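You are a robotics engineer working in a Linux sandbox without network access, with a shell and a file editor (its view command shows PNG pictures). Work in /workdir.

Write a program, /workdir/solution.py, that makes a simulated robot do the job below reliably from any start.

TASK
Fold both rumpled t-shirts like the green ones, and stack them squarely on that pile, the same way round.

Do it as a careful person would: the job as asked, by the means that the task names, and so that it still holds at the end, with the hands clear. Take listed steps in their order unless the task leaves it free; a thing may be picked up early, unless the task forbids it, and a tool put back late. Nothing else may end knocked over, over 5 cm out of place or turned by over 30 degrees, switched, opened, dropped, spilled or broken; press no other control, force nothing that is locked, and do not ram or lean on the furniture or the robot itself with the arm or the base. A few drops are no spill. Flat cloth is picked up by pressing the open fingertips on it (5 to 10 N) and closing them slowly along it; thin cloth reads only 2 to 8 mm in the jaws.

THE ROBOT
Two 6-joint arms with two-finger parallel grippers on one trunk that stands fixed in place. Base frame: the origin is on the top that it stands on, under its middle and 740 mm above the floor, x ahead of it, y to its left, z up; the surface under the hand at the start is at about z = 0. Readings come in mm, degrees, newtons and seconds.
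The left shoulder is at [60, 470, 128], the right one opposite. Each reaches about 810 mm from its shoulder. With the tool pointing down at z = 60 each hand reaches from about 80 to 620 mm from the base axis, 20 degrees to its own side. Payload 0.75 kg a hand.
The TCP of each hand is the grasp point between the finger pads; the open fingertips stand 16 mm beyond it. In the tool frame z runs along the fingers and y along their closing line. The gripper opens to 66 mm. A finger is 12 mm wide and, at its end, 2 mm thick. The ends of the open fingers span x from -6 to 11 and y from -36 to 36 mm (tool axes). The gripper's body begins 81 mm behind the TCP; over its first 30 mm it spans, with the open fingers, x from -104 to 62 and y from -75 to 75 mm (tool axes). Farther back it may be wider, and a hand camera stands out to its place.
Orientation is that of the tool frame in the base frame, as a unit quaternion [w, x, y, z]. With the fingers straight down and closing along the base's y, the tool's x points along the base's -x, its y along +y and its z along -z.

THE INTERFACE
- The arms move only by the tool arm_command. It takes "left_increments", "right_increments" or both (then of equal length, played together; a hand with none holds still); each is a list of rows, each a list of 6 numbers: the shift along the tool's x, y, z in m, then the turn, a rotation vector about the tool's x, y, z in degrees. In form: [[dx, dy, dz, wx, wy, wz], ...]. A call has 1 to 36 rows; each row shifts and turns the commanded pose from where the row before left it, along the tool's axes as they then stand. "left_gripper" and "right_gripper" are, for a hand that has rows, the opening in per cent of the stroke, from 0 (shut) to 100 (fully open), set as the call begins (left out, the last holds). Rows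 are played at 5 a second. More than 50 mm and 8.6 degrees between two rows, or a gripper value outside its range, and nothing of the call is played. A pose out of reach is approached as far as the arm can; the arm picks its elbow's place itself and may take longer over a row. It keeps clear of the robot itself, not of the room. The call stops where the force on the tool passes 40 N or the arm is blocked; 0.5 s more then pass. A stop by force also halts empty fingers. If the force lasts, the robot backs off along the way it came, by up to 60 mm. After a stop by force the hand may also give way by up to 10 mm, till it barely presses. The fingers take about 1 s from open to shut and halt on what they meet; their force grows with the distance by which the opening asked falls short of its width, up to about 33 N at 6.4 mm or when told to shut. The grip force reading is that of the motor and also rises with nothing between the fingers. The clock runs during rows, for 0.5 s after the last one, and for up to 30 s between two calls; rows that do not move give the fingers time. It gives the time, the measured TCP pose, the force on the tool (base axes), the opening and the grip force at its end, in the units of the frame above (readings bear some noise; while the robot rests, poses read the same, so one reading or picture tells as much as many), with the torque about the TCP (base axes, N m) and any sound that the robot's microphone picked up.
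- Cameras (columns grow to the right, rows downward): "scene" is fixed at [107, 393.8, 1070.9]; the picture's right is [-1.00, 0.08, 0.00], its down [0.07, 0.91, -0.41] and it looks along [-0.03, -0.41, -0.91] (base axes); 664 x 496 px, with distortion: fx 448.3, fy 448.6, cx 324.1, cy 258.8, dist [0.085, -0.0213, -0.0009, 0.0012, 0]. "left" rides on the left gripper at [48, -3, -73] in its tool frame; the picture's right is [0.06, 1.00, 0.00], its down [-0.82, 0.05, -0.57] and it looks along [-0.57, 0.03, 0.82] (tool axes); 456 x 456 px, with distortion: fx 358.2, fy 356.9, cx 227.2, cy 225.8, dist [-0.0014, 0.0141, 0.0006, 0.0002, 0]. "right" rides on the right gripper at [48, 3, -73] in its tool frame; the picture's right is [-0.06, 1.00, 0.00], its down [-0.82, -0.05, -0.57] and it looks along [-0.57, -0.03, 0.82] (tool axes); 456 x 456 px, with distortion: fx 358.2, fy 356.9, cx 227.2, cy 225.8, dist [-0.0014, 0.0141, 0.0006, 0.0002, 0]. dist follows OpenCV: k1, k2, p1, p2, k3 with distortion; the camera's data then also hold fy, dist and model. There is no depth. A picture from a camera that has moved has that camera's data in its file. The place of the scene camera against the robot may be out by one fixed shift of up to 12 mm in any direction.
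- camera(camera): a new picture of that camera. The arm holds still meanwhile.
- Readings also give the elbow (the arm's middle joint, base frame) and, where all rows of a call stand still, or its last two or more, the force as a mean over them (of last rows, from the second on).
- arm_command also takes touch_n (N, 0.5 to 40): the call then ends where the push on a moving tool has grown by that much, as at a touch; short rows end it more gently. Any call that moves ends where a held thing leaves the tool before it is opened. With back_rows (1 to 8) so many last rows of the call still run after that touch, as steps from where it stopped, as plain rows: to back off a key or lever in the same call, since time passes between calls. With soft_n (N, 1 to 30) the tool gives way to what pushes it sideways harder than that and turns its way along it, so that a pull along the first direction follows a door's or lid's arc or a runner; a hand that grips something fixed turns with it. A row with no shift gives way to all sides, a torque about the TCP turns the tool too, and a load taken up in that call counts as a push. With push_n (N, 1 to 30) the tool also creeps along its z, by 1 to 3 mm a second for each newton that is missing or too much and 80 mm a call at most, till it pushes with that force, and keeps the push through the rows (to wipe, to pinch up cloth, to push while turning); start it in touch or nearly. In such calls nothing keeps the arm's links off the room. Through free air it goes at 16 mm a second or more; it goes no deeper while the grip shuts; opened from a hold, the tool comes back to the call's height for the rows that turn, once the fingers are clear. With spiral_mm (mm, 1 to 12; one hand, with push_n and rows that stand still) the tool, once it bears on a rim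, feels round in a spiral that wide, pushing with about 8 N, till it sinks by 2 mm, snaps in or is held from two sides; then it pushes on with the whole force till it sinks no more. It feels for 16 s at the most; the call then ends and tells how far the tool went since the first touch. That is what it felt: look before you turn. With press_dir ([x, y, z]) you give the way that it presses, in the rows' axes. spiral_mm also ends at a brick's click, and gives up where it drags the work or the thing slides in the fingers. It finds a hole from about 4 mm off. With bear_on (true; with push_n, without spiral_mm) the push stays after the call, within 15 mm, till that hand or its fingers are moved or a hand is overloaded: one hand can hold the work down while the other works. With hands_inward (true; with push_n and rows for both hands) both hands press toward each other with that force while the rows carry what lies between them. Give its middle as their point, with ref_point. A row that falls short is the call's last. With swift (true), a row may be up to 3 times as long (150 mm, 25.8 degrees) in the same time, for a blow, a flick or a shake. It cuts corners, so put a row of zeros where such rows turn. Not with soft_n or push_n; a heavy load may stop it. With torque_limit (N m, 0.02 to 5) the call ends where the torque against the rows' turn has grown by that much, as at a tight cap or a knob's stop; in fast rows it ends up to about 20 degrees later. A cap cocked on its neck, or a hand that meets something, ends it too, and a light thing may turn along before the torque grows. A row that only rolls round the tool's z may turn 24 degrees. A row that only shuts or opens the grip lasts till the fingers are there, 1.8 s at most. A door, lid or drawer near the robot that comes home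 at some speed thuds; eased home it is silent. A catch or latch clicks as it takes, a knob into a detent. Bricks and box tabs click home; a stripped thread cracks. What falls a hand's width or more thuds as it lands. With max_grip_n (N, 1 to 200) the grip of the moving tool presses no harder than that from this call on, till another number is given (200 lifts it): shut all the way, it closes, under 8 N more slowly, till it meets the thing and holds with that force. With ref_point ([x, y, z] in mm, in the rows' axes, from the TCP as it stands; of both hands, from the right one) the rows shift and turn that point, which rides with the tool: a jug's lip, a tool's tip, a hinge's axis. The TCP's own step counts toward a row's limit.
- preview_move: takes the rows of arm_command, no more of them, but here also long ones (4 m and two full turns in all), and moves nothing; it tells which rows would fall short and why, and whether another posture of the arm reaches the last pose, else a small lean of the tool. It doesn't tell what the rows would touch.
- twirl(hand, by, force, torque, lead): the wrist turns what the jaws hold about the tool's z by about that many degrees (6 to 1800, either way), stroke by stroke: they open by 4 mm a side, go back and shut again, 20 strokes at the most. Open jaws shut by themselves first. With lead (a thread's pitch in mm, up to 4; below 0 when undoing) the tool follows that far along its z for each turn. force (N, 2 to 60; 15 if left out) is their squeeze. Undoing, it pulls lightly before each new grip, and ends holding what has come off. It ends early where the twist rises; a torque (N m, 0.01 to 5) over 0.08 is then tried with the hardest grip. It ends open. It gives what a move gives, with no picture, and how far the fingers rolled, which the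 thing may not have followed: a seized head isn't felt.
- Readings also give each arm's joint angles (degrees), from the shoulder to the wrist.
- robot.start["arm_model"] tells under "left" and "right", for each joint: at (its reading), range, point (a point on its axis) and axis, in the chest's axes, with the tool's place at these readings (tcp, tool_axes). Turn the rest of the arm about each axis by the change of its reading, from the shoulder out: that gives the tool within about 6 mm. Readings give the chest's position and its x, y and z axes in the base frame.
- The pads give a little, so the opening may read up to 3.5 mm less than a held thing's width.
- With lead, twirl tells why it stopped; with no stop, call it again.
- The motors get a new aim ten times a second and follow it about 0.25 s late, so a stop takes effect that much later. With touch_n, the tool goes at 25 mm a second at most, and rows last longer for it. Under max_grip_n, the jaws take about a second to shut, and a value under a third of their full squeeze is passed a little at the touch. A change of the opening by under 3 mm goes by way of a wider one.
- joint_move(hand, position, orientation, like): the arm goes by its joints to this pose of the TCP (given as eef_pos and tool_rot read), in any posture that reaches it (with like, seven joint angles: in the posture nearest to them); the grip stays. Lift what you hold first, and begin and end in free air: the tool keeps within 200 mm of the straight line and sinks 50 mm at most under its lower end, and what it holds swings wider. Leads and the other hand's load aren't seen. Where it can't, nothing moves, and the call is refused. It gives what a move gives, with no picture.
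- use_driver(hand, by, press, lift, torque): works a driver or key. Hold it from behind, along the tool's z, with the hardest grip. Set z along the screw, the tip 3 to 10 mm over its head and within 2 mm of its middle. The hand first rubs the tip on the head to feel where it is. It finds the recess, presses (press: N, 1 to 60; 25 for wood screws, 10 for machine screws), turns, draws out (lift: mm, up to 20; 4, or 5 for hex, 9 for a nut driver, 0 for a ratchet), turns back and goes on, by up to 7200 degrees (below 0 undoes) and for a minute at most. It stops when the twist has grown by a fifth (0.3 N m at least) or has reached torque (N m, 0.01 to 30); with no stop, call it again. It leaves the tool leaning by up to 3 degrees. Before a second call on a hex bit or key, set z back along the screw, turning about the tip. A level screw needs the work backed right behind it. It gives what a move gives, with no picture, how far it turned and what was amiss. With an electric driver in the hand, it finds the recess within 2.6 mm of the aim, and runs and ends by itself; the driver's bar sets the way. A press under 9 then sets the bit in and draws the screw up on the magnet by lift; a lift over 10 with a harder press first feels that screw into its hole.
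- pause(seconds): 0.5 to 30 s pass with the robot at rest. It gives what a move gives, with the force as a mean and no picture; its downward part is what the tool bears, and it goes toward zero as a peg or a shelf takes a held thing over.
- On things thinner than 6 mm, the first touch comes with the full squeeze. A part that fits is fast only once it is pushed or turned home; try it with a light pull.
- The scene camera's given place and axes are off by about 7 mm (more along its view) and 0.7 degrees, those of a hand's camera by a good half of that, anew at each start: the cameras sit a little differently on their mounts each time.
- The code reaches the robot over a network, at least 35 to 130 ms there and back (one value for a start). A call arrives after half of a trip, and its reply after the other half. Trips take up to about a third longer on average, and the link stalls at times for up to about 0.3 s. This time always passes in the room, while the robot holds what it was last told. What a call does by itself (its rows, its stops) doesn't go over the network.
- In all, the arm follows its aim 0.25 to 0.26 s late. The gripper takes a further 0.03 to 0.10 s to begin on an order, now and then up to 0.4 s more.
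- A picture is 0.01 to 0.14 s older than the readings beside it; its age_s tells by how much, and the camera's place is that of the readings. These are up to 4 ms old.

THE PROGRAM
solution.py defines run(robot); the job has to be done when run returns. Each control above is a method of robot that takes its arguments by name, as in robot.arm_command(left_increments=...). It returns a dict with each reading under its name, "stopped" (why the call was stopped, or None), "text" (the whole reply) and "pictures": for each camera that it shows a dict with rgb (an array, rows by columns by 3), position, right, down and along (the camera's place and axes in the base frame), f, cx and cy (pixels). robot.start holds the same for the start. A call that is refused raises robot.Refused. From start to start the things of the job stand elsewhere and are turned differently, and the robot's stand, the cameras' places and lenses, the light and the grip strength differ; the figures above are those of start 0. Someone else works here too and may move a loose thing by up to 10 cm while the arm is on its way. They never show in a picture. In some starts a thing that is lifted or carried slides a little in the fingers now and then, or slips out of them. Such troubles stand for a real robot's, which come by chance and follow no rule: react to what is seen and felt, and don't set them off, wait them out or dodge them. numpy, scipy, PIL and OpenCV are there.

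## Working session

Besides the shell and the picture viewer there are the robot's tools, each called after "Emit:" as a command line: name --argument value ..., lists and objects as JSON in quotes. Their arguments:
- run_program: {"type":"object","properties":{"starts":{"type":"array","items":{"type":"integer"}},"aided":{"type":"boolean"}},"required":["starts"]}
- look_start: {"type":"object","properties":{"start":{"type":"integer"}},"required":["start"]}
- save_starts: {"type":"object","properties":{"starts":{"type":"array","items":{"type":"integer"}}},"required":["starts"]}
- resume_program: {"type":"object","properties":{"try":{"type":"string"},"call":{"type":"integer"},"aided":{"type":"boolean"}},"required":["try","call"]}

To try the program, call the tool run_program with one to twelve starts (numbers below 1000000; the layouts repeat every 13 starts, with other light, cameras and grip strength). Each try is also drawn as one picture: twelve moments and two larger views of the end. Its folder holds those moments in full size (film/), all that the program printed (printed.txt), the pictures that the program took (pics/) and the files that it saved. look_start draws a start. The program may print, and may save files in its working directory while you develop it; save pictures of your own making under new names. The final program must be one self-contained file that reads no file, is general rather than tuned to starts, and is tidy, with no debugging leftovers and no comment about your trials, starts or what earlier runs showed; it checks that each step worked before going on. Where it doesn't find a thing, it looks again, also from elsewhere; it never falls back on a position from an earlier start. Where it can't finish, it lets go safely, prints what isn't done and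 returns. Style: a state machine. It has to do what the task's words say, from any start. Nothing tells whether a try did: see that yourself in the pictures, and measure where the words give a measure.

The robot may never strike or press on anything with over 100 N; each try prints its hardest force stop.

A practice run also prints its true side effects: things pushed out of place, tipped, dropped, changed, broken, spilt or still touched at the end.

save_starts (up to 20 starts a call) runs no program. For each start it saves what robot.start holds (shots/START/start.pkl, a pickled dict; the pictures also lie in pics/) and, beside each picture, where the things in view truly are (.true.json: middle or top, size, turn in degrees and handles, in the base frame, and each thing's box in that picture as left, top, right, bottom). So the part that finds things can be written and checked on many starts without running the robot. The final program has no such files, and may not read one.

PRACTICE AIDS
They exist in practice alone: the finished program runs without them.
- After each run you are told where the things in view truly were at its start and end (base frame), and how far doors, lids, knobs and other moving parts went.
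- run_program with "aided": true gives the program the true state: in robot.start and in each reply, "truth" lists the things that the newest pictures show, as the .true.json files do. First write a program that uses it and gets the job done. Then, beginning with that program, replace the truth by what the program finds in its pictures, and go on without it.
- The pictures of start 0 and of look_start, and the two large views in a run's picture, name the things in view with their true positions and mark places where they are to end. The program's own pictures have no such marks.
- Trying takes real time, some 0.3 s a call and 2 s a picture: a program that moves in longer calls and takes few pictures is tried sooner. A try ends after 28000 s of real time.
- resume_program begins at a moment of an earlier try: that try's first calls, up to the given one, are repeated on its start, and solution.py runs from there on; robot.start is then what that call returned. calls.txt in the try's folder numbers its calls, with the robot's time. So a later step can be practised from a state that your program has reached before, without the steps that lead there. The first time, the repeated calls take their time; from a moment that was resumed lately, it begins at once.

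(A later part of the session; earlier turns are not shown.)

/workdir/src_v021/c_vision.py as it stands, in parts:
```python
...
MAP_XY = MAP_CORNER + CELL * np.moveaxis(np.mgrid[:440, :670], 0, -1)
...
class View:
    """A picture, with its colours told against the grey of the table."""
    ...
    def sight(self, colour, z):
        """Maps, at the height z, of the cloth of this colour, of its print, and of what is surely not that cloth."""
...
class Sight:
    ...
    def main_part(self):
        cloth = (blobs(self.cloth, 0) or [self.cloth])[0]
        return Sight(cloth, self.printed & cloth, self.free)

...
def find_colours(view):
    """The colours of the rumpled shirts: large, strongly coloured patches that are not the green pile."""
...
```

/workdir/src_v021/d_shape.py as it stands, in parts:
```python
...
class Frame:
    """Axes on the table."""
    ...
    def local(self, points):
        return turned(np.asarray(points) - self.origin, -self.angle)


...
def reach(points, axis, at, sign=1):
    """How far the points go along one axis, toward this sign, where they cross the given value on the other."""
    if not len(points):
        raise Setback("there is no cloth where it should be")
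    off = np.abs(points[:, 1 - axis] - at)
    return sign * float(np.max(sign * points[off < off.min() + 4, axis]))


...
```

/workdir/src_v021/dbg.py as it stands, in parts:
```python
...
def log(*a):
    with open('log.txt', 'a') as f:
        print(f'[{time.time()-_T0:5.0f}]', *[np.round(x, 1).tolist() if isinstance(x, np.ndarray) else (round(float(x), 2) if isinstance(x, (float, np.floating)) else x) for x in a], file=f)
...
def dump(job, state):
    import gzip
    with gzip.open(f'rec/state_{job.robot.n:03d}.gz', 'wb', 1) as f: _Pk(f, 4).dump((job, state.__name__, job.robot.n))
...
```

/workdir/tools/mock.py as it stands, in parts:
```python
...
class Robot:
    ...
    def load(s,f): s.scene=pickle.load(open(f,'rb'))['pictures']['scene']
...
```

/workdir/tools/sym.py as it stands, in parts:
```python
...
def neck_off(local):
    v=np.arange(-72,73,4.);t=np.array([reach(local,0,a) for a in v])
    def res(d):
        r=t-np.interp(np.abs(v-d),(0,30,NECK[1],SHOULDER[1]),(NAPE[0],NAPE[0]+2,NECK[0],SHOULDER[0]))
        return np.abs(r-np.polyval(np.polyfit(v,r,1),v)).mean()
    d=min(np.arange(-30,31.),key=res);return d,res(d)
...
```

View /workdir/pics/m1.png

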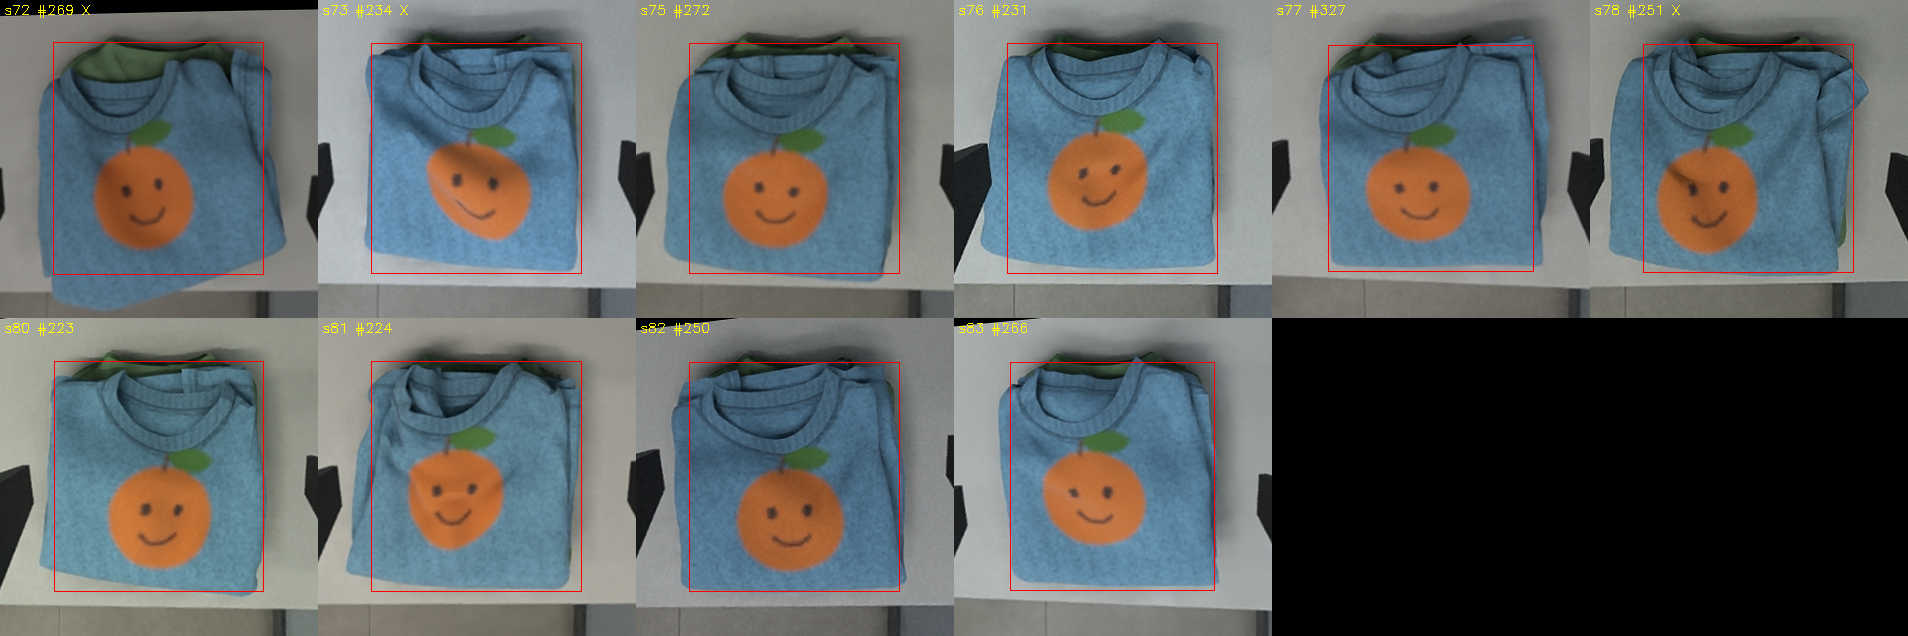

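```bash
cd /workdir; python tools/sym.py 020 021; python tools/crease.py 020 021
```

```text
60 173 [-25 -26 -23 100  57 159 167 166 157  -1 172] [3.3 3.9 3.9]
60 482 [ 14 -12  -5  92  83 155 163 167 175   0 185] [2.2 1.7 1.9]
61 212 [  7  -5  -3  88  82 167 173 174 170  -6 175] [1.7 1.8 1.8]
61 393 [  7 -19  -9 101  81 156 168 177 182  -1 179] [2.  1.4 1.8]
61 602 [  2  -2 -15 104  71 170 175 184 175   2 187] [2.4 2.9 1.8]
62 250 [-12   2  -1  82  77 164 167 167 159  11 179] [2.  2.  2.1]
62 555 [ -1 -17 -11  94  74 176 177 170 168   5 184] [1.6 1.6 2. ]
63 188 [ -7  30 -20 100  68 186 186 184 168  12 195] [ 1.4 15.6  2.1]
63 422 [ 13 -22 -11 101  80 138 161 170 180  10 187] [1.  1.2 1.3]
63 662 [  8 -13  -4  91  84 149 174 175 175   7 185] [1.  1.5 1.7]
64 352 [  5  -3  -1  80  80 169 166 164 161  11 178] [1.8 1.3 1.7]
64 493 [  9 -25   0  87  88 144 167 176 175  10 182] [2.  1.1 1.3]
64 674 [  8  -4 -17  93  70 186 184 178 163  21 199] [1.7 1.5 1.6]
65 181 [ 12 -24  -5 103  93 146 174 180 196  26 246] [2.9 1.2 1.8]
65 324 [  0 -14 -19 118  75 153 179 181 193   5 201] [2.4 1.9 2.1]
65 521 [ 12   0  -8  94  79 170 175 175 174   9 186] [1.3 1.5 1.5]
65 724 [  8  14   8  73  90 162 176 174 162   6 177] [1.4 1.6 2.4]
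66 172 [  0 -12 -11  91  69 156 160 162 160  13 171] [1.4 1.5 1.9]
66 424 [  0  -7 -14  98  69 171 172 170 167  14 178] [1.5 1.3 1.2]
67 281 [ 17 -13   0  86  92 152 164 164 178   0 176] [1.7 1.3 1.8]
67 478 [-12 -21  -4  91  79 154 158 166 170   3 175] [1.5 1.1 1.7]
68 174 [ 11 -13  -3  95  87 138 164 170 182  -2 180] [1.6 1.7 2.1]
68 375 [ -5  -8  -9  90  72 173 170 170 162   3 175] [1.5 2.2 2.5]
68 517 [  4 -21   0  89  86 138 158 169 176   2 177] [1.7 1.1 1.7]
69 206 [  4 -21  -1  92  88 153 173 171 179   4 182] [1.5 1.3 1.5]
69 399 [ -1 -16   1  85  85 162 164 168 170   1 182] [1.4 1.9 1.4]
70 334 [  4  -7  -3  84  86 173 179 176 170   9 190] [2.3 2.  2.3]
71 197 [ 13 -11  -7  97  84 157 179 179 181   5 182] [1.4 1.5 1.5]
71 426 [ -3  -6  -6  93  81 167 176 178 174  -4 180] [2.1 1.9 2.4]
72 230 [  4 -14 -12 102  78 153 186 183 181  23 214] [1.1 1.1 1.2]
73 198 [ -4  -3  12  73  97 158 170 167 170   0 172] [2.5 2.3 1.9]
75 235 [  8  -7   5  78  89 165 169 164 166   4 179] [1.8 1.3 1.6]
76 195 [ -8 -26 -15 105  73 160 172 180 178   6 186] [2.4 0.8 1.8]
77 291 [ 14 -13  -9  92  73 173 168 166 166  16 182] [1.3 1.2 1.4]
78 213 [  8   0  -9  89  77 189 184 181 166  20 196] [1.6 1.3 1.4]
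80 187 [  4  -8  15  68 100 167 168 171 168  -5 178] [1.3 1.6 1. ]
81 188 [ -4  28 -21 100  63 164 180 178 163   9 187] [2.4 5.7 1.6]
82 214 [ -2 -12   0  86  87 165 175 173 173   6 183] [1.8 1.9 1.6]
83 230 [ -3  -5   3  74  84 156 160 158 158  10 169] [2.  1.4 1.3]
d1 d2 strip near far | widths hem..shoulder | print, width
[  4.  -12.   -5.   91.6  81.1 162.  172.1 171.1 170.1   5.8 181.6]
[ 8.5 12.3  8.5 10.1  9.  12.2  7.6  6.5  8.8  7.4 13.4]
[[ 0.27 -0.09  1.   -0.85  0.89 -0.24 -0.39 -0.45 -0.06 -0.32 -0.29]
 [ 0.17  0.11 -0.32  0.23 -0.24  0.21  0.39  0.27  0.01  1.    0.65]]
60 137 [144 145 143] [145 145 144] [-6 -2 -2] [ 0  1 -1 -6] [142 145 144] [3] [-4 -1  0 -6] [-3 -4 -4 -2] [0]
60 398 [145 144 145] [135 140 147] [-6 -4 -2] [ 3  2 -3 -2] [144 146 144] [3] [ 2  5  3 -4] [-4 -2 -2  0] [5]
61 176 [143 144 144] [139 142 148] [-4 -4 -4] [ 0  7  3 -7] [144 144 144] [3] [11  8  6 -2] [-12  -8  -8  -6] [4]
61 357 [146 145 145] [135 143 145] [-8 -8 -5] [-2  5  7  7] [144 145 144] [2] [8 7 4 6] [-2 -2 -4 -6] [4]
61 566 [143 146 143] [131 134 138] [-7 -4 -2] [11  8  5 -7] [144 145 145] [7] [6 8 9 5] [-2 -2  0  0] [4]
62 182 [144 145 145] [133 131 133] [-2 -3 -2] [1 3 3 1] [147 142 145] [8] [ 4  1 -2 -9] [-4  0 -2  0] [1]
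62 519 [145 143 146] [132 140 142] [-2 -2 -1] [ 1  0 -3 -3] [142 146 143] [5] [ 12   9   1 -11] [ 0 -4 -2 -2] [3]
63 152 [145 144 145] [147 136 131] [-10  -6  -4] [8 7 4 0] [143 144 147] [8] [ 3 15 20 16] [ 2  0  2 -2] [-4]
63 386 [141 146 143] [131 139 162] [-12  -7  12] [ 9  4 -2 -9] [143 144 141] [4] [-5  2 -1 -4] [ 0  0  0 -2] [10]
63 613 [142 144 142] [136 142 149] [-4 -2 -4] [-8  7  2 -1] [143 144 144] [1] [-8  0  0 -7] [6 2 4 0] [4]
64 315 [145 145 144] [135 136 140] [-6 -6 -2] [ 6  4 -1 -4] [146 144 144] [8] [13  7  5 -6] [-6 -2 -2 -2] [4]
64 457 [147 144 144] [130 139 140] [-8 -4 -2] [-3  4  3  5] [146 145 142] [2] [10 15  8 -9] [-4 -4 -2  0] [7]
64 637 [145 146 145] [132 142 142] [-5 -4 -1] [14  2 -4 -8] [138 147 142] [4] [19 20 14 -5] [-6 -2  0  0] [3]
65 145 [141 146 141] [128 132 153] [-10  -2   0] [6 9 6 5] [161 146 142] [2] [ 7 15  9  1] [0 0 0 2] [11]
65 288 [141 145 146] [132 138 137] [-7 -6 -4] [ 3 15 13  7] [146 146 140] [-1] [ 9 11 11 17] [ 0 -2  0  0] [4]
65 486 [144 145 144] [137 139 138] [-4 -4 -2] [6 8 5 1] [144 144 146] [6] [3 7 5 4] [-2 -2  0  0] [1]
65 688 [142 144 145] [131 137 137] [-4 -4 -4] [ 5  8  5 -3] [140 145 144] [6] [ 5 11  6  4] [-4 -6 -8 -8] [1]
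66 135 [144 145 144] [142 145 151] [-14  -8 -10] [ 6  3 -4 -8] [145 146 144] [7] [ -5  -6  -8 -11] [-6 -4  0  0] [4]
66 387 [143 144 144] [140 140 144] [-10  -6  -4] [ 4  3 -1 -6] [145 145 146] [8] [ 4  3  0 -4] [2 0 0 0] [3]
67 245 [141 145 143] [134 140 148] [-6 -4 -2] [-4 -2 -2  3] [147 144 146] [4] [-8 -3 -3 -8] [10  2 -4 -4] [5]
67 442 [146 145 145] [132 141 144] [-4 -4 -4] [3 5 8 2] [142 145 143] [0] [ 3  1  0 -3] [-10  -8  -6   0] [4]
67 724 [143 143 145] [137 142 146] [-6 -4 -6] [-17  -2   0   7] [144 145 143] [7] [ 8 10  7  3] [ 4 -2 -2 -2] [3]
68 138 [146 145 144] [132 142 142] [-2  0  1] [7 5 2 4] [140 147 141] [-2] [-27  -6   0   4] [ 6  6  2 -2] [4]
68 340 [143 144 145] [134 139 140] [-4 -2 -2] [10  5  4 -4] [142 146 143] [4] [ 3  0 -2 -6] [ 6 -2  0 -2] [2]
68 481 [143 146 145] [128 138 144] [-6 -4 -3] [-1  2  5  3] [142 144 144] [3] [ 0  0 -2 -4] [-6 -2 -4 -6] [5]
68 708 [145 144 146] [132 135 135] [-5 -3 -2] [ 9 13 11  4] [142 145 146] [4] [ 6 10 11  2] [-2  0  0 -2] [0]
69 171 [146 145 145] [132 141 146] [-4 -4 -4] [-2 10 10  9] [143 145 143] [-5] [12 10  2 -1] [-6 -6 -2 -4] [5]
69 363 [145 145 144] [141 145 149] [-7 -6 -6] [7 8 6 3] [145 146 145] [-3] [ 8  3  0 -2] [-8 -6 -6 -2] [3]
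70 297 [139 145 143] [132 135 139] [-6 -4  0] [16  8  5  6] [147 145 144] [3] [11 17 10 -4] [-2  0  0  0] [4]
70 542 [142 145 143] [134 136 137] [-14  -4  10] [  7   0 -14 -20] [144 146 144] [8] [ 2  9  5 -8] [ 0 -2  0  0] [7]
70 742 [142 146 143] [137 142 146] [-8 -4 12] [5 4 1 0] [139 146 146] [2] [  4   1  -5 -10] [-4  0  0  0] [4]
71 161 [136 145 143] [131 136 144] [-8 -4 20] [12 11  1 -6] [152 145 145] [3] [10 15 13  3] [-8 -6 -4 -6] [8]
71 390 [143 145 144] [134 140 143] [-7 -6 -5] [ 6 10  8  1] [144 145 144] [2] [8 8 8 4] [ 1 -2 -2 -4] [3]
72 182 [146 145 145] [137 143 147] [-3 -3 -4] [-8 -2 -2  2] [142 145 144] [6] [-11  15  11   9] [  4   0  -4 -10] [2]
73 151 [143 145 145] [145 143 144] [-8 -2  0] [-5  5  1  3] [146 145 143] [2] [ 6  4  1 -4] [-6 -6 -6 -4] [2]
75 188 [147 145 145] [133 140 146] [ 0 -1 -3] [3 3 1 0] [143 144 145] [2] [ 6  4 -3 -7] [-2 -4 -4 -6] [3]
76 148 [144 145 145] [133 140 144] [-10  -8  -6] [6 4 8 4] [142 145 143] [2] [ 2  7  5 -3] [ 2  0 -2 -4] [5]
77 179 [146 146 144] [138 143 149] [-2 -2 -4] [11  0 -3 -8] [144 144 143] [2] [12  6  1 -2] [-10  -4  -2  -2] [4]
78 168 [146 144 144] [133 142 139] [-4 -8 -2] [ 8  4  0 -5] [138 144 144] [7] [15  9  7 -6] [-2  0  0  0] [2]
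79 254 [142 145 145] [141 138 142] [-10  -6  -4] [-5  3  6  5] [147 144 145] [6] [  5   2  -5 -11] [2 0 2 0] [3]
80 120 [143 146 142] [151 151 151] [-6 -4 -4] [-2  2  6  9] [143 145 143] [-5] [ 9  5  0 -7] [-4 -4 -8 -8] [1]
81 141 [146 144 143] [138 137 139] [-10  -8  -4] [-4  5  1 -9] [145 145 155] [8] [ 0 11 10  4] [ 3  2  0 -2] [1]
82 167 [147 146 144] [137 142 145] [-6 -4 -4] [ 8 11  8  5] [143 146 145] [-3] [ 8 11  6  2] [-6 -8 -8 -8] [3]
83 184 [145 144 144] [134 141 140] [-12 -12  -4] [ 3  2 -4 -2] [143 144 145] [8] [  3   2  -3 -11] [-6 -2 -2 -2] [4]
far seam | near seam | near moved | crease1 err | seam2 | comp | crease2 err | crease1 moved | dangle
[144.1 144.9 144.3] [134.2 140.2 143.7] [-6.  -4.  -2.5] [4.6 4.5 2.6 0.5] [143.7 145.2 144. ] [3.1] [ 5.1  7.1  3.6 -4. ] [-2. -2. -2. -2.] [3.5]
[2.2 0.8 1.1] [5.  3.7 5.6] [3.2 2.2 5.3] [6.5 3.9 4.9 6. ] [3.6 0.9 2.2] [3.5] [7.8 6.  5.8 6.6] [4.7 2.9 2.8 2.8] [2.5]
```

```bash
cd /workdir; cat > /tmp/r1.py <<'E'
exec(open('/workdir/tools/sym.py').read().split('rows=[]')[0])
rows=[];U=(25,110,200,320)
for rn in sys.argv[1:]:
  for d in sorted(glob.glob(f'/workdir/runs/{rn}_*')):
    cols=find_colours(View(pickle.load(open(sorted(glob.glob(d+'/rec/*scene.pkl'))[0],'rb'))['pictures']['scene']));cols.sort(key=lambda c:c[0]);k=-1
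    fr=[];cur=None
    for l in open(d+'/log.txt'):
        m=re.search(r'#(\d+) pic scene',l)
        if m: n=int(m[1])
        if 'STATE' in l: cur=l.split()[-1]
        if 'STATE next_shirt' in l: k+=1
        m=re.search(r'\] pile \[.*?\] \S+ \[\S+ (\S+)\]',l)
        if m: c=float(m[1])/2-(rn=='020')
        if 'other side' in l: c2=c+np.clip(c-np.mean(eval(l.split('side')[1])),-6,8)
        m=re.search(r'\] (frame|strip) (\[.*?\]) (\S+)',l)
        if not m: continue
        F=Frame(eval(m[2]),float(m[3]));s=View(pickle.load(open(f'{d}/rec/{n:03d}_scene.pkl','rb'))['pictures']['scene']).sight(cols[k],4).main_part();pts=MAP_XY[s.cloth]
        if m[1]=='frame': fr.append((F.origin,F.angle,pts,n))
        elif cur=='swing_strip': rows.append((d,c,c2,fr[-2],fr[-1],(F.origin,F.angle,pts,n)))
pickle.dump(rows,open('/tmp/folds.pkl','wb'))
E
python /tmp/r1.py 020 021
cat > /tmp/r2.py <<'E'
exec(open('/workdir/tools/sym.py').read().split('rows=[]')[0])
R=lambda F,p,sg,u:sg*reach(F.local(p),1,u,sg)
T=[]
for d,c,c2,a,b,s in pickle.load(open('/tmp/folds.pkl','rb')):
    F1,F2,S=[Frame(x[0],x[1]) for x in (a,b,s)];p1,p2,p3=a[2],b[2],s[2]
    n1,n2,n3=neck_off(F1.local(p1)),neck_off(F2.local(p2)),neck_off(F2.local(p3))
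    if max(n1[1],n2[1],n3[1])>3: continue
    T.append(dict(n1=n1[0],n2=n2[0],far=R(F2,p3,-1,320)+n3[0],near=R(F2,p3,1,320)-n3[0],pfar=c+n1[0],pnear=c2-n2[0],far2=R(F2,p2,-1,320)+n2[0],
      **{f'w{u}':R(F2,p3,1,u)+R(F2,p3,-1,u) for u in (25,110,200,320)},**{f'p{u}':c2+R(F2,p2,-1,u) for u in (25,110,200,320)}))
g=lambda k:np.array([t[k] for t in T])
print(len(T))
for y,x in (('far','pfar'),('far2','pfar'),('far','far2'),('near','pnear'),('w25','p25'),('w110','p110'),('w200','p200'),('w320','p320')):
    k=np.polyfit(g(x),g(y),1);print(y,x,'mean',g(y).mean().round(1),g(x).mean().round(1),'sd',g(y).std().round(1),g(x).std().round(1),'slope',k[0].round(2),'resid',(g(y)-np.polyval(k,g(x))).std().round(1))
E
python /tmp/r2.py
```

```text
40
far pfar mean 78.6 88.6 sd 6.7 7.3 slope 0.26 resid 6.4
far2 pfar mean 78.2 88.6 sd 5.8 7.3 slope 0.33 resid 5.3
far far2 mean 78.6 78.2 sd 6.7 5.8 slope 1.07 resid 2.4
near pnear mean 93.5 98.9 sd 10.3 7.5 slope 0.98 resid 7.2
w25 p25 mean 162.9 160.5 sd 10.0 7.2 slope 1.01 resid 6.8
w110 p110 mean 172.2 168.2 sd 6.6 4.0 slope 0.74 resid 5.9
w200 p200 mean 172.8 171.6 sd 6.7 4.2 slope 0.76 resid 5.9
w320 p320 mean 172.1 177.2 sd 9.7 7.3 slope 1.04 resid 6.1
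```

```bash
cd /workdir; cat > /tmp/r3.py <<'E'
exec(open('/workdir/tools/sym.py').read().split('rows=[]')[0])
ims=[]
for d,c,c2,a,b,s in pickle.load(open('/tmp/folds.pkl','rb')):
    F1=Frame(a[0],a[1]);loc=F1.local(a[2])
    hem=np.array([reach(loc,0,v,-1) for v in (-126,-110,-60,0,60,105,120)])
    L=open(d+'/log.txt').read();i=L.index(f'#{a[3]} pic');o=L[L.rfind('open?',0,i):].split('\n')[0]
    m=re.search(r'\] packet (.*)',L[i:]);st=re.search(r'\] stacked (.*)',L[i:])
    print(d[-2:],a[3],hem.round().astype(int),o[6:10],o[o.index('collar'):],'|',m and m[1][-38:])
E
python /tmp/r3.py
```

```text
60 101 [ 0  0  0 -5 -4 -6 -6] 0.91 collar 20.7 widths [288.6, 291.0, 287.0] lengths [376.7, 361.5] sleeves [74.6, 26.0] | ] -163.02 [180.1, 167.2] 3.6 0.99 None
60 362 [ 1  1 -3 -4 -4 -4 -9] 0.94 collar 35.56 widths [279.5, 285.3, 291.3] lengths [379.7, 372.9] sleeves [76.6, 77.3] | -156.57 [183.9, 173.7] 12.45 0.98 None
61 140 [  1   1  -8 -13 -14 -17 -17] 0.87 collar 40.71 widths [280.3, 286.8, 291.0] lengths [371.6, 363.5] sleeves [53.5, 50.9] |  -162.21 [176.5, 168.7] 4.43 0.97 None
61 320 [ 0 -2  0 -1  0 -2 -1] 0.94 collar 29.95 widths [279.0, 285.3, 290.8] lengths [377.3, 374.9] sleeves [78.5, 73.6] | ] -164.28 [178.5, 170.4] 5.4 0.99 None
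61 530 [-2  0  0  1  1  4  4] 0.87 collar 37.1 widths [273.1, 279.4, 281.4] lengths [371.8, 375.0] sleeves [76.1, 27.3] |  -158.96 [181.1, 180.1] 5.01 0.98 None
62 146 [-2 -1  0  1  2  1 -2] 0.89 collar 28.16 widths [278.0, 276.0, 278.0] lengths [371.8, 362.1] sleeves [69.2, 74.5] |  -158.51 [179.5, 170.5] 7.66 0.98 None
62 483 [ 0  0 -2  0  3  5  4] 0.92 collar 34.6 widths [276.8, 285.5, 288.7] lengths [373.5, 371.7] sleeves [59.7, 81.0] | -151.42 [181.2, 180.2] 11.28 0.98 None
63 115 [-1  1  0  4  7 11 10] 0.88 collar 34.08 widths [288.7, 278.5, 276.7] lengths [370.7, 372.5] sleeves [34.7, 61.7] | -164.86 [187.3, 191.2] 14.93 0.96 None
63 350 [  1   0  -6 -12 -13 -17 -10] 0.93 collar 33.27 widths [269.5, 284.0, 287.8] lengths [381.1, 370.8] sleeves [77.2, 76.4] |  -158.19 [185.9, 178.4] 9.52 0.97 None
63 577 [  1  -1  -3  -6  -7  -8 -10] 0.94 collar 34.0 widths [277.2, 285.5, 291.5] lengths [384.4, 380.8] sleeves [53.5, 75.3] | -163.17 [183.8, 179.4] 13.12 0.98 None
64 279 [ 0 -1  0 -1  0 -1  3] 0.9  collar 38.13 widths [279.0, 282.7, 283.3] lengths [378.9, 379.1] sleeves [48.6, 46.6] |  does not show its front in the middle
64 421 [ 1 -1  0 -2  1  5  9] 0.89 collar 34.99 widths [273.9, 282.8, 286.0] lengths [371.1, 381.3] sleeves [48.2, 42.1] |  -156.81 [181.3, 174.2] 5.12 0.98 None
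64 601 [-1 -1 -1  0 -1  2  0] 0.92 collar 33.31 widths [274.9, 287.7, 287.4] lengths [376.2, 380.9] sleeves [53.1, 76.1] | 0.98 is not the size of the green ones
65 108 [  2   0  -5  -7 -12  -8  -3] 0.87 collar 24.19 widths [270.5, 276.8, 282.8] lengths [372.1, 354.6] sleeves [17.5, 68.9] | 0.92 is not the size of the green ones
65 251 [ 0 -1  1  3  9 15 19] 0.86 collar 27.57 widths [273.5, 285.5, 283.7] lengths [355.1, 357.7] sleeves [41.2, 33.3] |  -167.47 [185.0, 191.8] 8.09 0.96 None
65 449 [-2  0  0  5  8 11 12] 0.92 collar 24.58 widths [282.3, 284.5, 282.6] lengths [362.6, 370.3] sleeves [75.6, 71.1] |  -163.22 [180.3, 179.3] 4.79 0.97 None
65 652 [ 2 -1 -3 -3 -2  2  3] 0.89 collar 31.15 widths [274.3, 280.3, 282.3] lengths [367.0, 367.5] sleeves [47.1, 35.0] |  -163.92 [179.6, 171.4] 7.01 0.96 None
66 99 [ 0  0 -1 -1  2  1  0] 0.93 collar 29.0 widths [286.5, 290.5, 294.5] lengths [373.9, 371.3] sleeves [64.4, 48.3] | -163.49 [177.6, 168.1] 10.56 0.99 None
66 351 [-2 -2  0  2  3  4  3] 0.93 collar 36.1 widths [283.8, 284.7, 286.7] lengths [383.5, 386.6] sleeves [58.9, 65.2] | ] -161.94 [182.0, 173.9] 6.3 0.98 None
67 209 [-2 -1  0 -2 -1  1  4] 0.9  collar 35.42 widths [274.9, 287.1, 290.8] lengths [362.2, 371.7] sleeves [51.4, 70.0] |  -159.64 [176.2, 172.1] 9.99 0.98 None
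67 406 [-3  0  0  1  2  1  1] 0.91 collar 38.12 widths [278.1, 286.1, 288.3] lengths [378.3, 386.2] sleeves [76.8, 25.5] |  -164.46 [182.4, 163.2] 8.16 0.98 None
67 688 [-2 -1 -2 -1  0 -1 -4] 0.94 collar 34.56 widths [280.7, 287.1, 290.8] lengths [384.8, 379.4] sleeves [52.9, 77.2] | None
68 102 [ 1 -3  0 -2 -1  2  4] 0.92 collar 35.96 widths [278.3, 289.6, 286.0] lengths [371.8, 379.6] sleeves [74.8, 37.2] |  -162.05 [185.6, 174.4] 4.59 0.98 None
68 304 [-4 -2 -4 -1  0 -1 -2] 0.91 collar 32.4 widths [277.2, 281.3, 285.2] lengths [379.6, 377.2] sleeves [75.9, 51.3] |  does not show its front in the middle
68 445 [ 0  0 -1  3  3 10 15] 0.91 collar 37.38 widths [274.3, 282.7, 290.0] lengths [365.0, 383.9] sleeves [77.0, 38.0] | ] -163.13 [182.8, 168.8] 6.4 0.98 None
68 672 [-2 -3  1  0  0  1 -1] 0.9  collar 37.13 widths [277.0, 276.9, 281.4] lengths [384.8, 378.6] sleeves [40.6, 62.0] | None
69 135 [-1  0 -2 -3 -4 -8 -8] 0.93 collar 41.89 widths [276.9, 285.5, 291.3] lengths [385.6, 379.1] sleeves [74.7, 75.8] |  -163.96 [186.4, 175.6] 9.09 0.98 None
69 326 [-1 -1 -1  0 -2 -2 -2] 0.93 collar 28.65 widths [285.1, 289.0, 290.8] lengths [379.7, 371.7] sleeves [81.2, 52.3] |  -161.61 [184.4, 177.4] 8.26 0.98 None
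70 261 [ -3  -1  -4  -7 -11 -13 -17] 0.89 collar 33.14 widths [272.5, 279.0, 281.0] lengths [380.1, 371.9] sleeves [39.1, 71.6] |  -157.11 [183.7, 185.8] 6.72 0.98 None
70 506 [-1  0 -2 -2 -4 -8 -9] 0.86 collar 31.8 widths [278.2, 282.2, 278.3] lengths [368.5, 354.0] sleeves [42.5, 69.6] | None
70 705 [ -1   0  -4 -10 -10 -13 -16] 0.9  collar 24.14 widths [278.6, 287.0, 289.0] lengths [375.0, 355.1] sleeves [67.4, 73.5] | None
71 125 [  0   0  -1  -3  -9 -11  -8] 0.86 collar 34.99 widths [271.9, 282.5, 287.0] lengths [359.5, 365.9] sleeves [52.6, 62.1] |  -162.69 [181.7, 176.4] 9.61 0.97 None
71 354 [  2   4  -8  -9 -11 -10 -10] 0.87 collar 29.96 widths [276.9, 284.0, 286.8] lengths [361.2, 357.5] sleeves [70.9, 46.1] |  -160.42 [177.2, 176.4] 4.13 0.99 None
72 146 [-2 -1  0 -2 -2 -4 -6] 0.92 collar 35.27 widths [282.1, 287.0, 292.0] lengths [378.8, 383.6] sleeves [60.7, 60.9] | 0.97 is not the size of the green ones
73 115 [ 3  0 -8 -7 -6 -6 -5] 0.93 collar 28.49 widths [290.2, 288.5, 288.5] lengths [378.1, 365.0] sleeves [51.6, 61.2] | [186.7, 165.4] 5.81 0.98 is not smooth
75 152 [ 0 -1 -2 -3 -4 -5 -6] 0.96 collar 37.5 widths [280.5, 284.8, 290.7] lengths [385.3, 384.2] sleeves [78.4, 76.5] |  -168.37 [190.0, 174.2] 3.95 0.99 None
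76 112 [-1 -1  0  2  4  4  3] 0.93 collar 40.98 widths [279.0, 284.9, 288.7] lengths [377.8, 386.2] sleeves [72.7, 60.0] | ] -163.44 [182.9, 175.1] 9.0 0.97 None
77 143 [ 0 -1 -2 -2 -2 -4 -6] 0.95 collar 37.28 widths [282.8, 288.7, 294.0] lengths [385.5, 385.6] sleeves [60.5, 83.1] |  -165.34 [190.3, 178.2] 3.03 0.99 None
78 132 [ 0  0 -1 -1 -1  4 15] 0.91 collar 40.01 widths [281.3, 285.2, 283.3] lengths [355.1, 373.2] sleeves [45.5, 74.3] |  -169.45 [186.6, 191.9] 3.93 0.99 None
79 218 [-3 -1  1  1  4  6  7] 0.95 collar 38.97 widths [285.4, 284.0, 287.1] lengths [383.6, 388.9] sleeves [84.2, 67.2] | None
80 84 [ 0 -1 -1 -2 -2  0  1] 0.95 collar 35.16 widths [294.5, 294.5, 292.5] lengths [385.7, 381.1] sleeves [78.0, 73.7] |  -168.82 [192.6, 173.8] 3.05 0.99 None
81 105 [-1  0 -1 -3  1  4  5] 0.87 collar 32.62 widths [284.2, 281.8, 284.0] lengths [368.2, 374.3] sleeves [26.6, 25.8] |  -170.09 [179.3, 178.2] 5.74 0.98 None
82 131 [-1 -2  0 -1  2  1  1] 0.94 collar 38.46 widths [283.3, 288.7, 289.1] lengths [385.5, 385.4] sleeves [86.5, 40.1] |  -168.31 [188.1, 178.6] 3.89 0.99 None
83 148 [-4 -2  2 -1 -3 -1 -3] 0.92 collar 39.89 widths [280.3, 284.3, 284.3] lengths [386.4, 384.0] sleeves [34.8, 62.0] |  -162.08 [189.4, 163.4] 5.64 0.99 None
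```

```bash
cd /workdir; for d in runs/020_start6{0,4,5,8} runs/021_start7{2,9}; do echo $d; grep -oP '^\[\s*\d+\]\s+#\d+ t=[\d.]+' $d/log.txt | awk 'NR%110==1{printf "%s  ", $0} END{print $0}'; done; ls -d runs/* | sed 's/_start.*//' | sort | uniq -c | tr '\n' ' '
```

```text
runs/020_start60
[    2]    #1 t=1.9  [ 1252]    #106 t=162.4  [ 2370]    #188 t=272.2  [ 3782]    #279 t=417.5  [ 4711]    #350 t=538.0  [ 5435]    #424 t=631.3  [ 6467]    #513 t=730.6  [ 6470]    #515 t=732.5
runs/020_start64
[    2]    #1 t=1.9  [ 1870]    #120 t=197.1  [ 3058]    #196 t=318.2  [ 4196]    #275 t=451.7  [ 4933]    #358 t=561.2  [ 6092]    #438 t=699.0  [ 6855]    #531 t=810.8  [ 7717]    #610 t=941.9  [ 8751]    #699 t=1067.9  [ 9063]    #722 t=1110.0
runs/020_start65
[    3]    #1 t=1.9  [ 1447]    #105 t=165.8  [ 2327]    #189 t=276.8  [ 3473]    #270 t=403.7  [ 4346]    #360 t=515.3  [ 5659]    #446 t=657.1  [ 6391]    #530 t=763.1  [ 7687]    #628 t=921.2  [ 8161]    #704 t=1021.3  [ 8954]    #757 t=1086.4
runs/020_start68
[    2]    #1 t=1.9  [ 1221]    #95 t=157.5  [ 2007]    #173 t=255.7  [ 3456]    #275 t=402.8  [ 4164]    #347 t=500.8  [ 5251]    #437 t=643.8  [ 5949]    #514 t=742.5  [ 7083]    #612 t=895.8  [ 7716]    #684 t=1011.2  [ 8181]    #759 t=1110.3
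runs/021_start72
[    3]    #1 t=1.5  [ 1387]    #106 t=172.0  [ 2028]    #178 t=273.5  [ 2615]    #270 t=373.2
runs/021_start79
[    3]    #1 t=1.7  [ 1999]    #129 t=205.3  [ 2743]    #208 t=345.0  [ 3108]    #291 t=439.9  [ 3116]    #294 t=444.1
      1 runs/002       1 runs/003       6 runs/004       4 runs/005       4 runs/006      12 runs/007      12 runs/008       1 runs/009       1 runs/010       1 runs/011       1 runs/012       1 runs/013      12 runs/014       1 runs/015      12 runs/016       1 runs/017       1 runs/018      12 runs/019      12 runs/020      12 runs/021 
```

```bash
cd /workdir; ls runs/021_start80 runs/021_start80/film; cat tools/topz.py; python tools/topz.py 021 | head -40
```

```text
runs/021_start80:
calls.txt
film
film.png
lags.txt
log.txt
pics
printed.txt
rec
solution.py

runs/021_start80/film:
00_0s.png
01_21s.png
02_49s.png
03_82s.png
04_123s.png
05_143s.png
06_184s.png
07_209s.png
08_214s.png
09_229s.png
10_251s.png
11_269s.png
import sys,glob,re,pickle
for d in sorted(glob.glob(f'/workdir/runs/{sys.argv[1]}_*')):
    out=[];want=None
    for l in open(d+'/log.txt'):
        if 'STATE' in l: want=l.split()[-1] if l.split()[-1] in('fold_side','swing_strip','fold_in_half','stack','check_stack') else None
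        m=re.search(r'#(\d+) pic (\w+)',l)
        if m and want:
            r=pickle.load(open(f'{d}/rec/{int(m[1]):03d}_{m[2]}.pkl','rb'))
            t=[t for t in r['truth'] if t['name']=='blue t-shirt'][0];out.append(f"{want[:9]} {t['top_z']:.0f}/{t['centre'][2]:.0f}");want=None
    print(d[-2:],' | '.join(out))
72 fold_side 26/5 | fold_side 30/6 | swing_str 40/8 | fold_in_h 39/7 | stack 39/14 | check_sta 83/57
73 fold_side 26/4 | fold_side 26/6 | swing_str 33/8 | fold_in_h 33/7 | stack 53/16 | check_sta 91/57
74 
75 fold_side 18/4 | fold_side 27/5 | swing_str 28/7 | fold_in_h 28/7 | stack 39/14 | check_sta 85/56
76 fold_side 24/5 | fold_side 30/6 | swing_str 34/8 | fold_in_h 32/8 | stack 38/14 | check_sta 82/56
77 fold_side 28/4 | fold_side 25/5 | swing_str 25/7 | fold_in_h 24/7 | fold_in_h 25/7 | fold_in_h 26/7 | fold_in_h 26/7 | stack 36/13 | check_sta 78/55
78 fold_side 37/5 | fold_side 37/6 | swing_str 49/8 | fold_in_h 47/7 | stack 42/14 | check_sta 83/56
79 fold_side 24/4 | fold_side 28/6 | swing_str 40/8 | fold_in_h 37/8
80 fold_side 21/4 | fold_side 25/5 | swing_str 30/7 | fold_in_h 30/7 | fold_in_h 30/7 | stack 46/14 | check_sta 85/56
81 fold_side 38/6 | fold_side 37/7 | swing_str 37/8 | fold_in_h 37/8 | stack 45/15 | check_sta 84/55
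82 fold_side 24/4 | fold_side 38/6 | swing_str 41/8 | fold_in_h 41/8 | stack 41/14 | check_sta 79/55
83 fold_side 39/5 | fold_side 39/6 | swing_str 41/8 | fold_in_h 40/8 | stack 41/14 | check_sta 80/56
```

View /workdir/runs/021_start80/film.png

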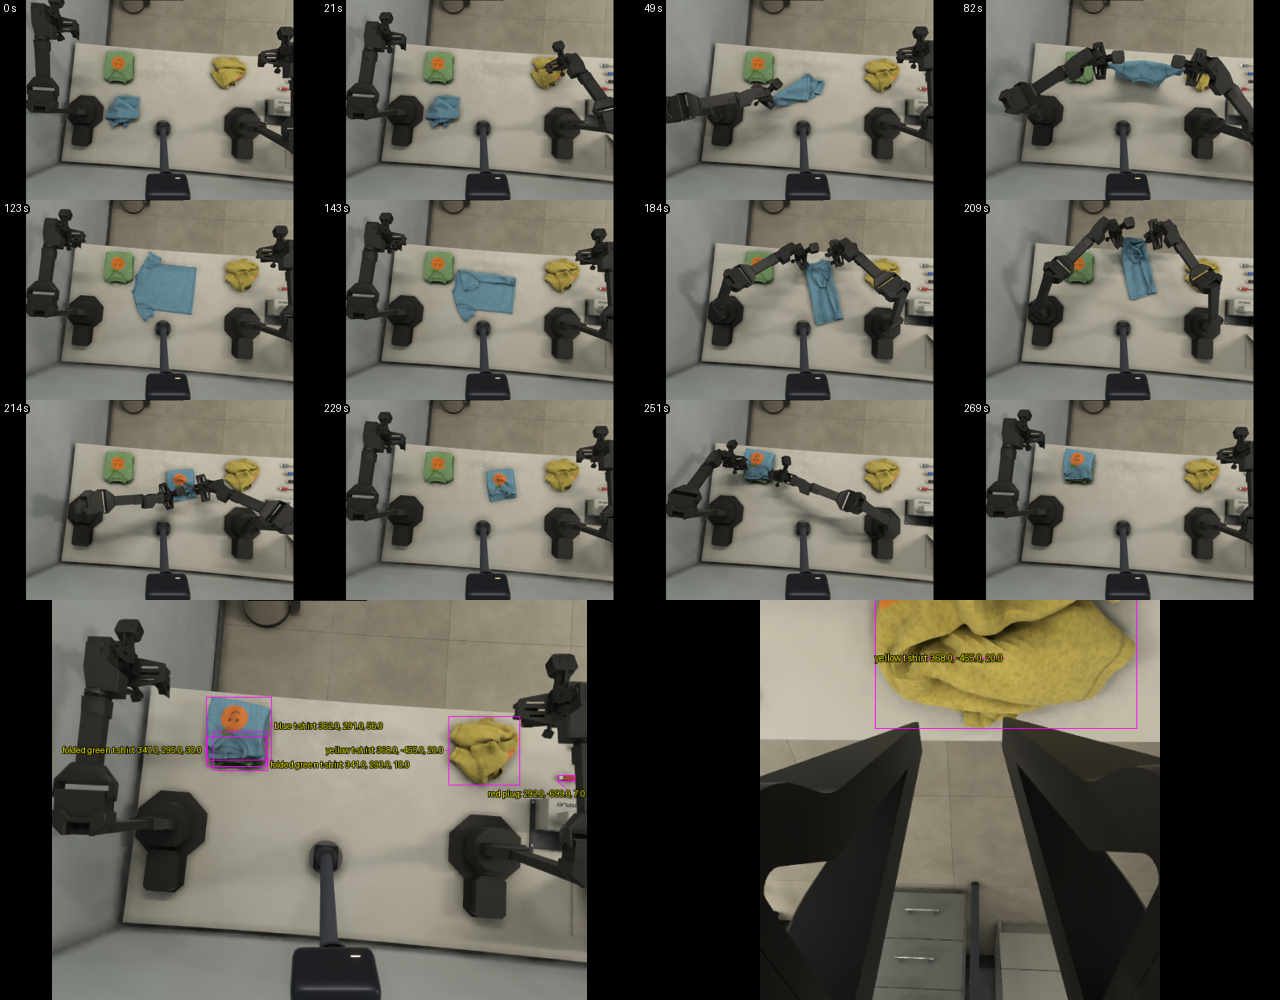

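```bash
cd /workdir; python - <<'E'
import pickle,glob
f=sorted(glob.glob('runs/021_start80/rec/*scene.pkl'))[-1]
r=pickle.load(open(f,'rb'))
for t in r['truth']: print(t)
E
```

```text
{'name': 'yellow t-shirt', 'centre': [368.0, -455.0, 20.0], 'corners': [[462.0, -458.0, 9.0], [329.0, -353.0, 8.0], [255.0, -464.0, 4.0], [415.0, -549.0, 6.0]], 'top_z': 54.0, 'own_corners': [[394.0, -428.0, 8.0], [412.0, -431.0, 2.0], [337.0, -395.0, 4.0], [450.0, -474.0, 1.0]], 'lies_open': 0.25, 'neck': [320.0, -477.0, 4.0]}
{'name': 'blue t-shirt', 'centre': [362.0, 291.0, 56.0], 'corners': [[441.0, 374.0, 55.0], [268.0, 373.0, 42.0], [272.0, 207.0, 46.0], [426.0, 198.0, 52.0]], 'top_z': 85.0, 'own_corners': [[274.0, 262.0, 50.0], [266.0, 326.0, 52.0], [390.0, 292.0, 48.0], [349.0, 286.0, 49.0]], 'lies_open': 0.26, 'neck': [286.0, 304.0, 46.0]}
{'name': 'folded green t-shirt', 'centre': [347.0, 295.0, 30.0], 'size': [180.0, 199.0, 20.0], 'yaw': 92.0, 'tilt': 0, 'foot_top_z': [20.0, 41.0]}
{'name': 'folded green t-shirt', 'centre': [341.0, 290.0, 10.0], 'size': [180.0, 199.0, 20.0], 'yaw': 89.0, 'tilt': 0, 'foot_top_z': [-2.0, 22.0]}
{'name': 'red plug', 'centre': [292.0, -699.0, 7.0], 'size': [16.0, 14.0, 53.0], 'yaw': 0.0, 'tilt': 90, 'foot_top_z': [0.0, 14.0]}
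```

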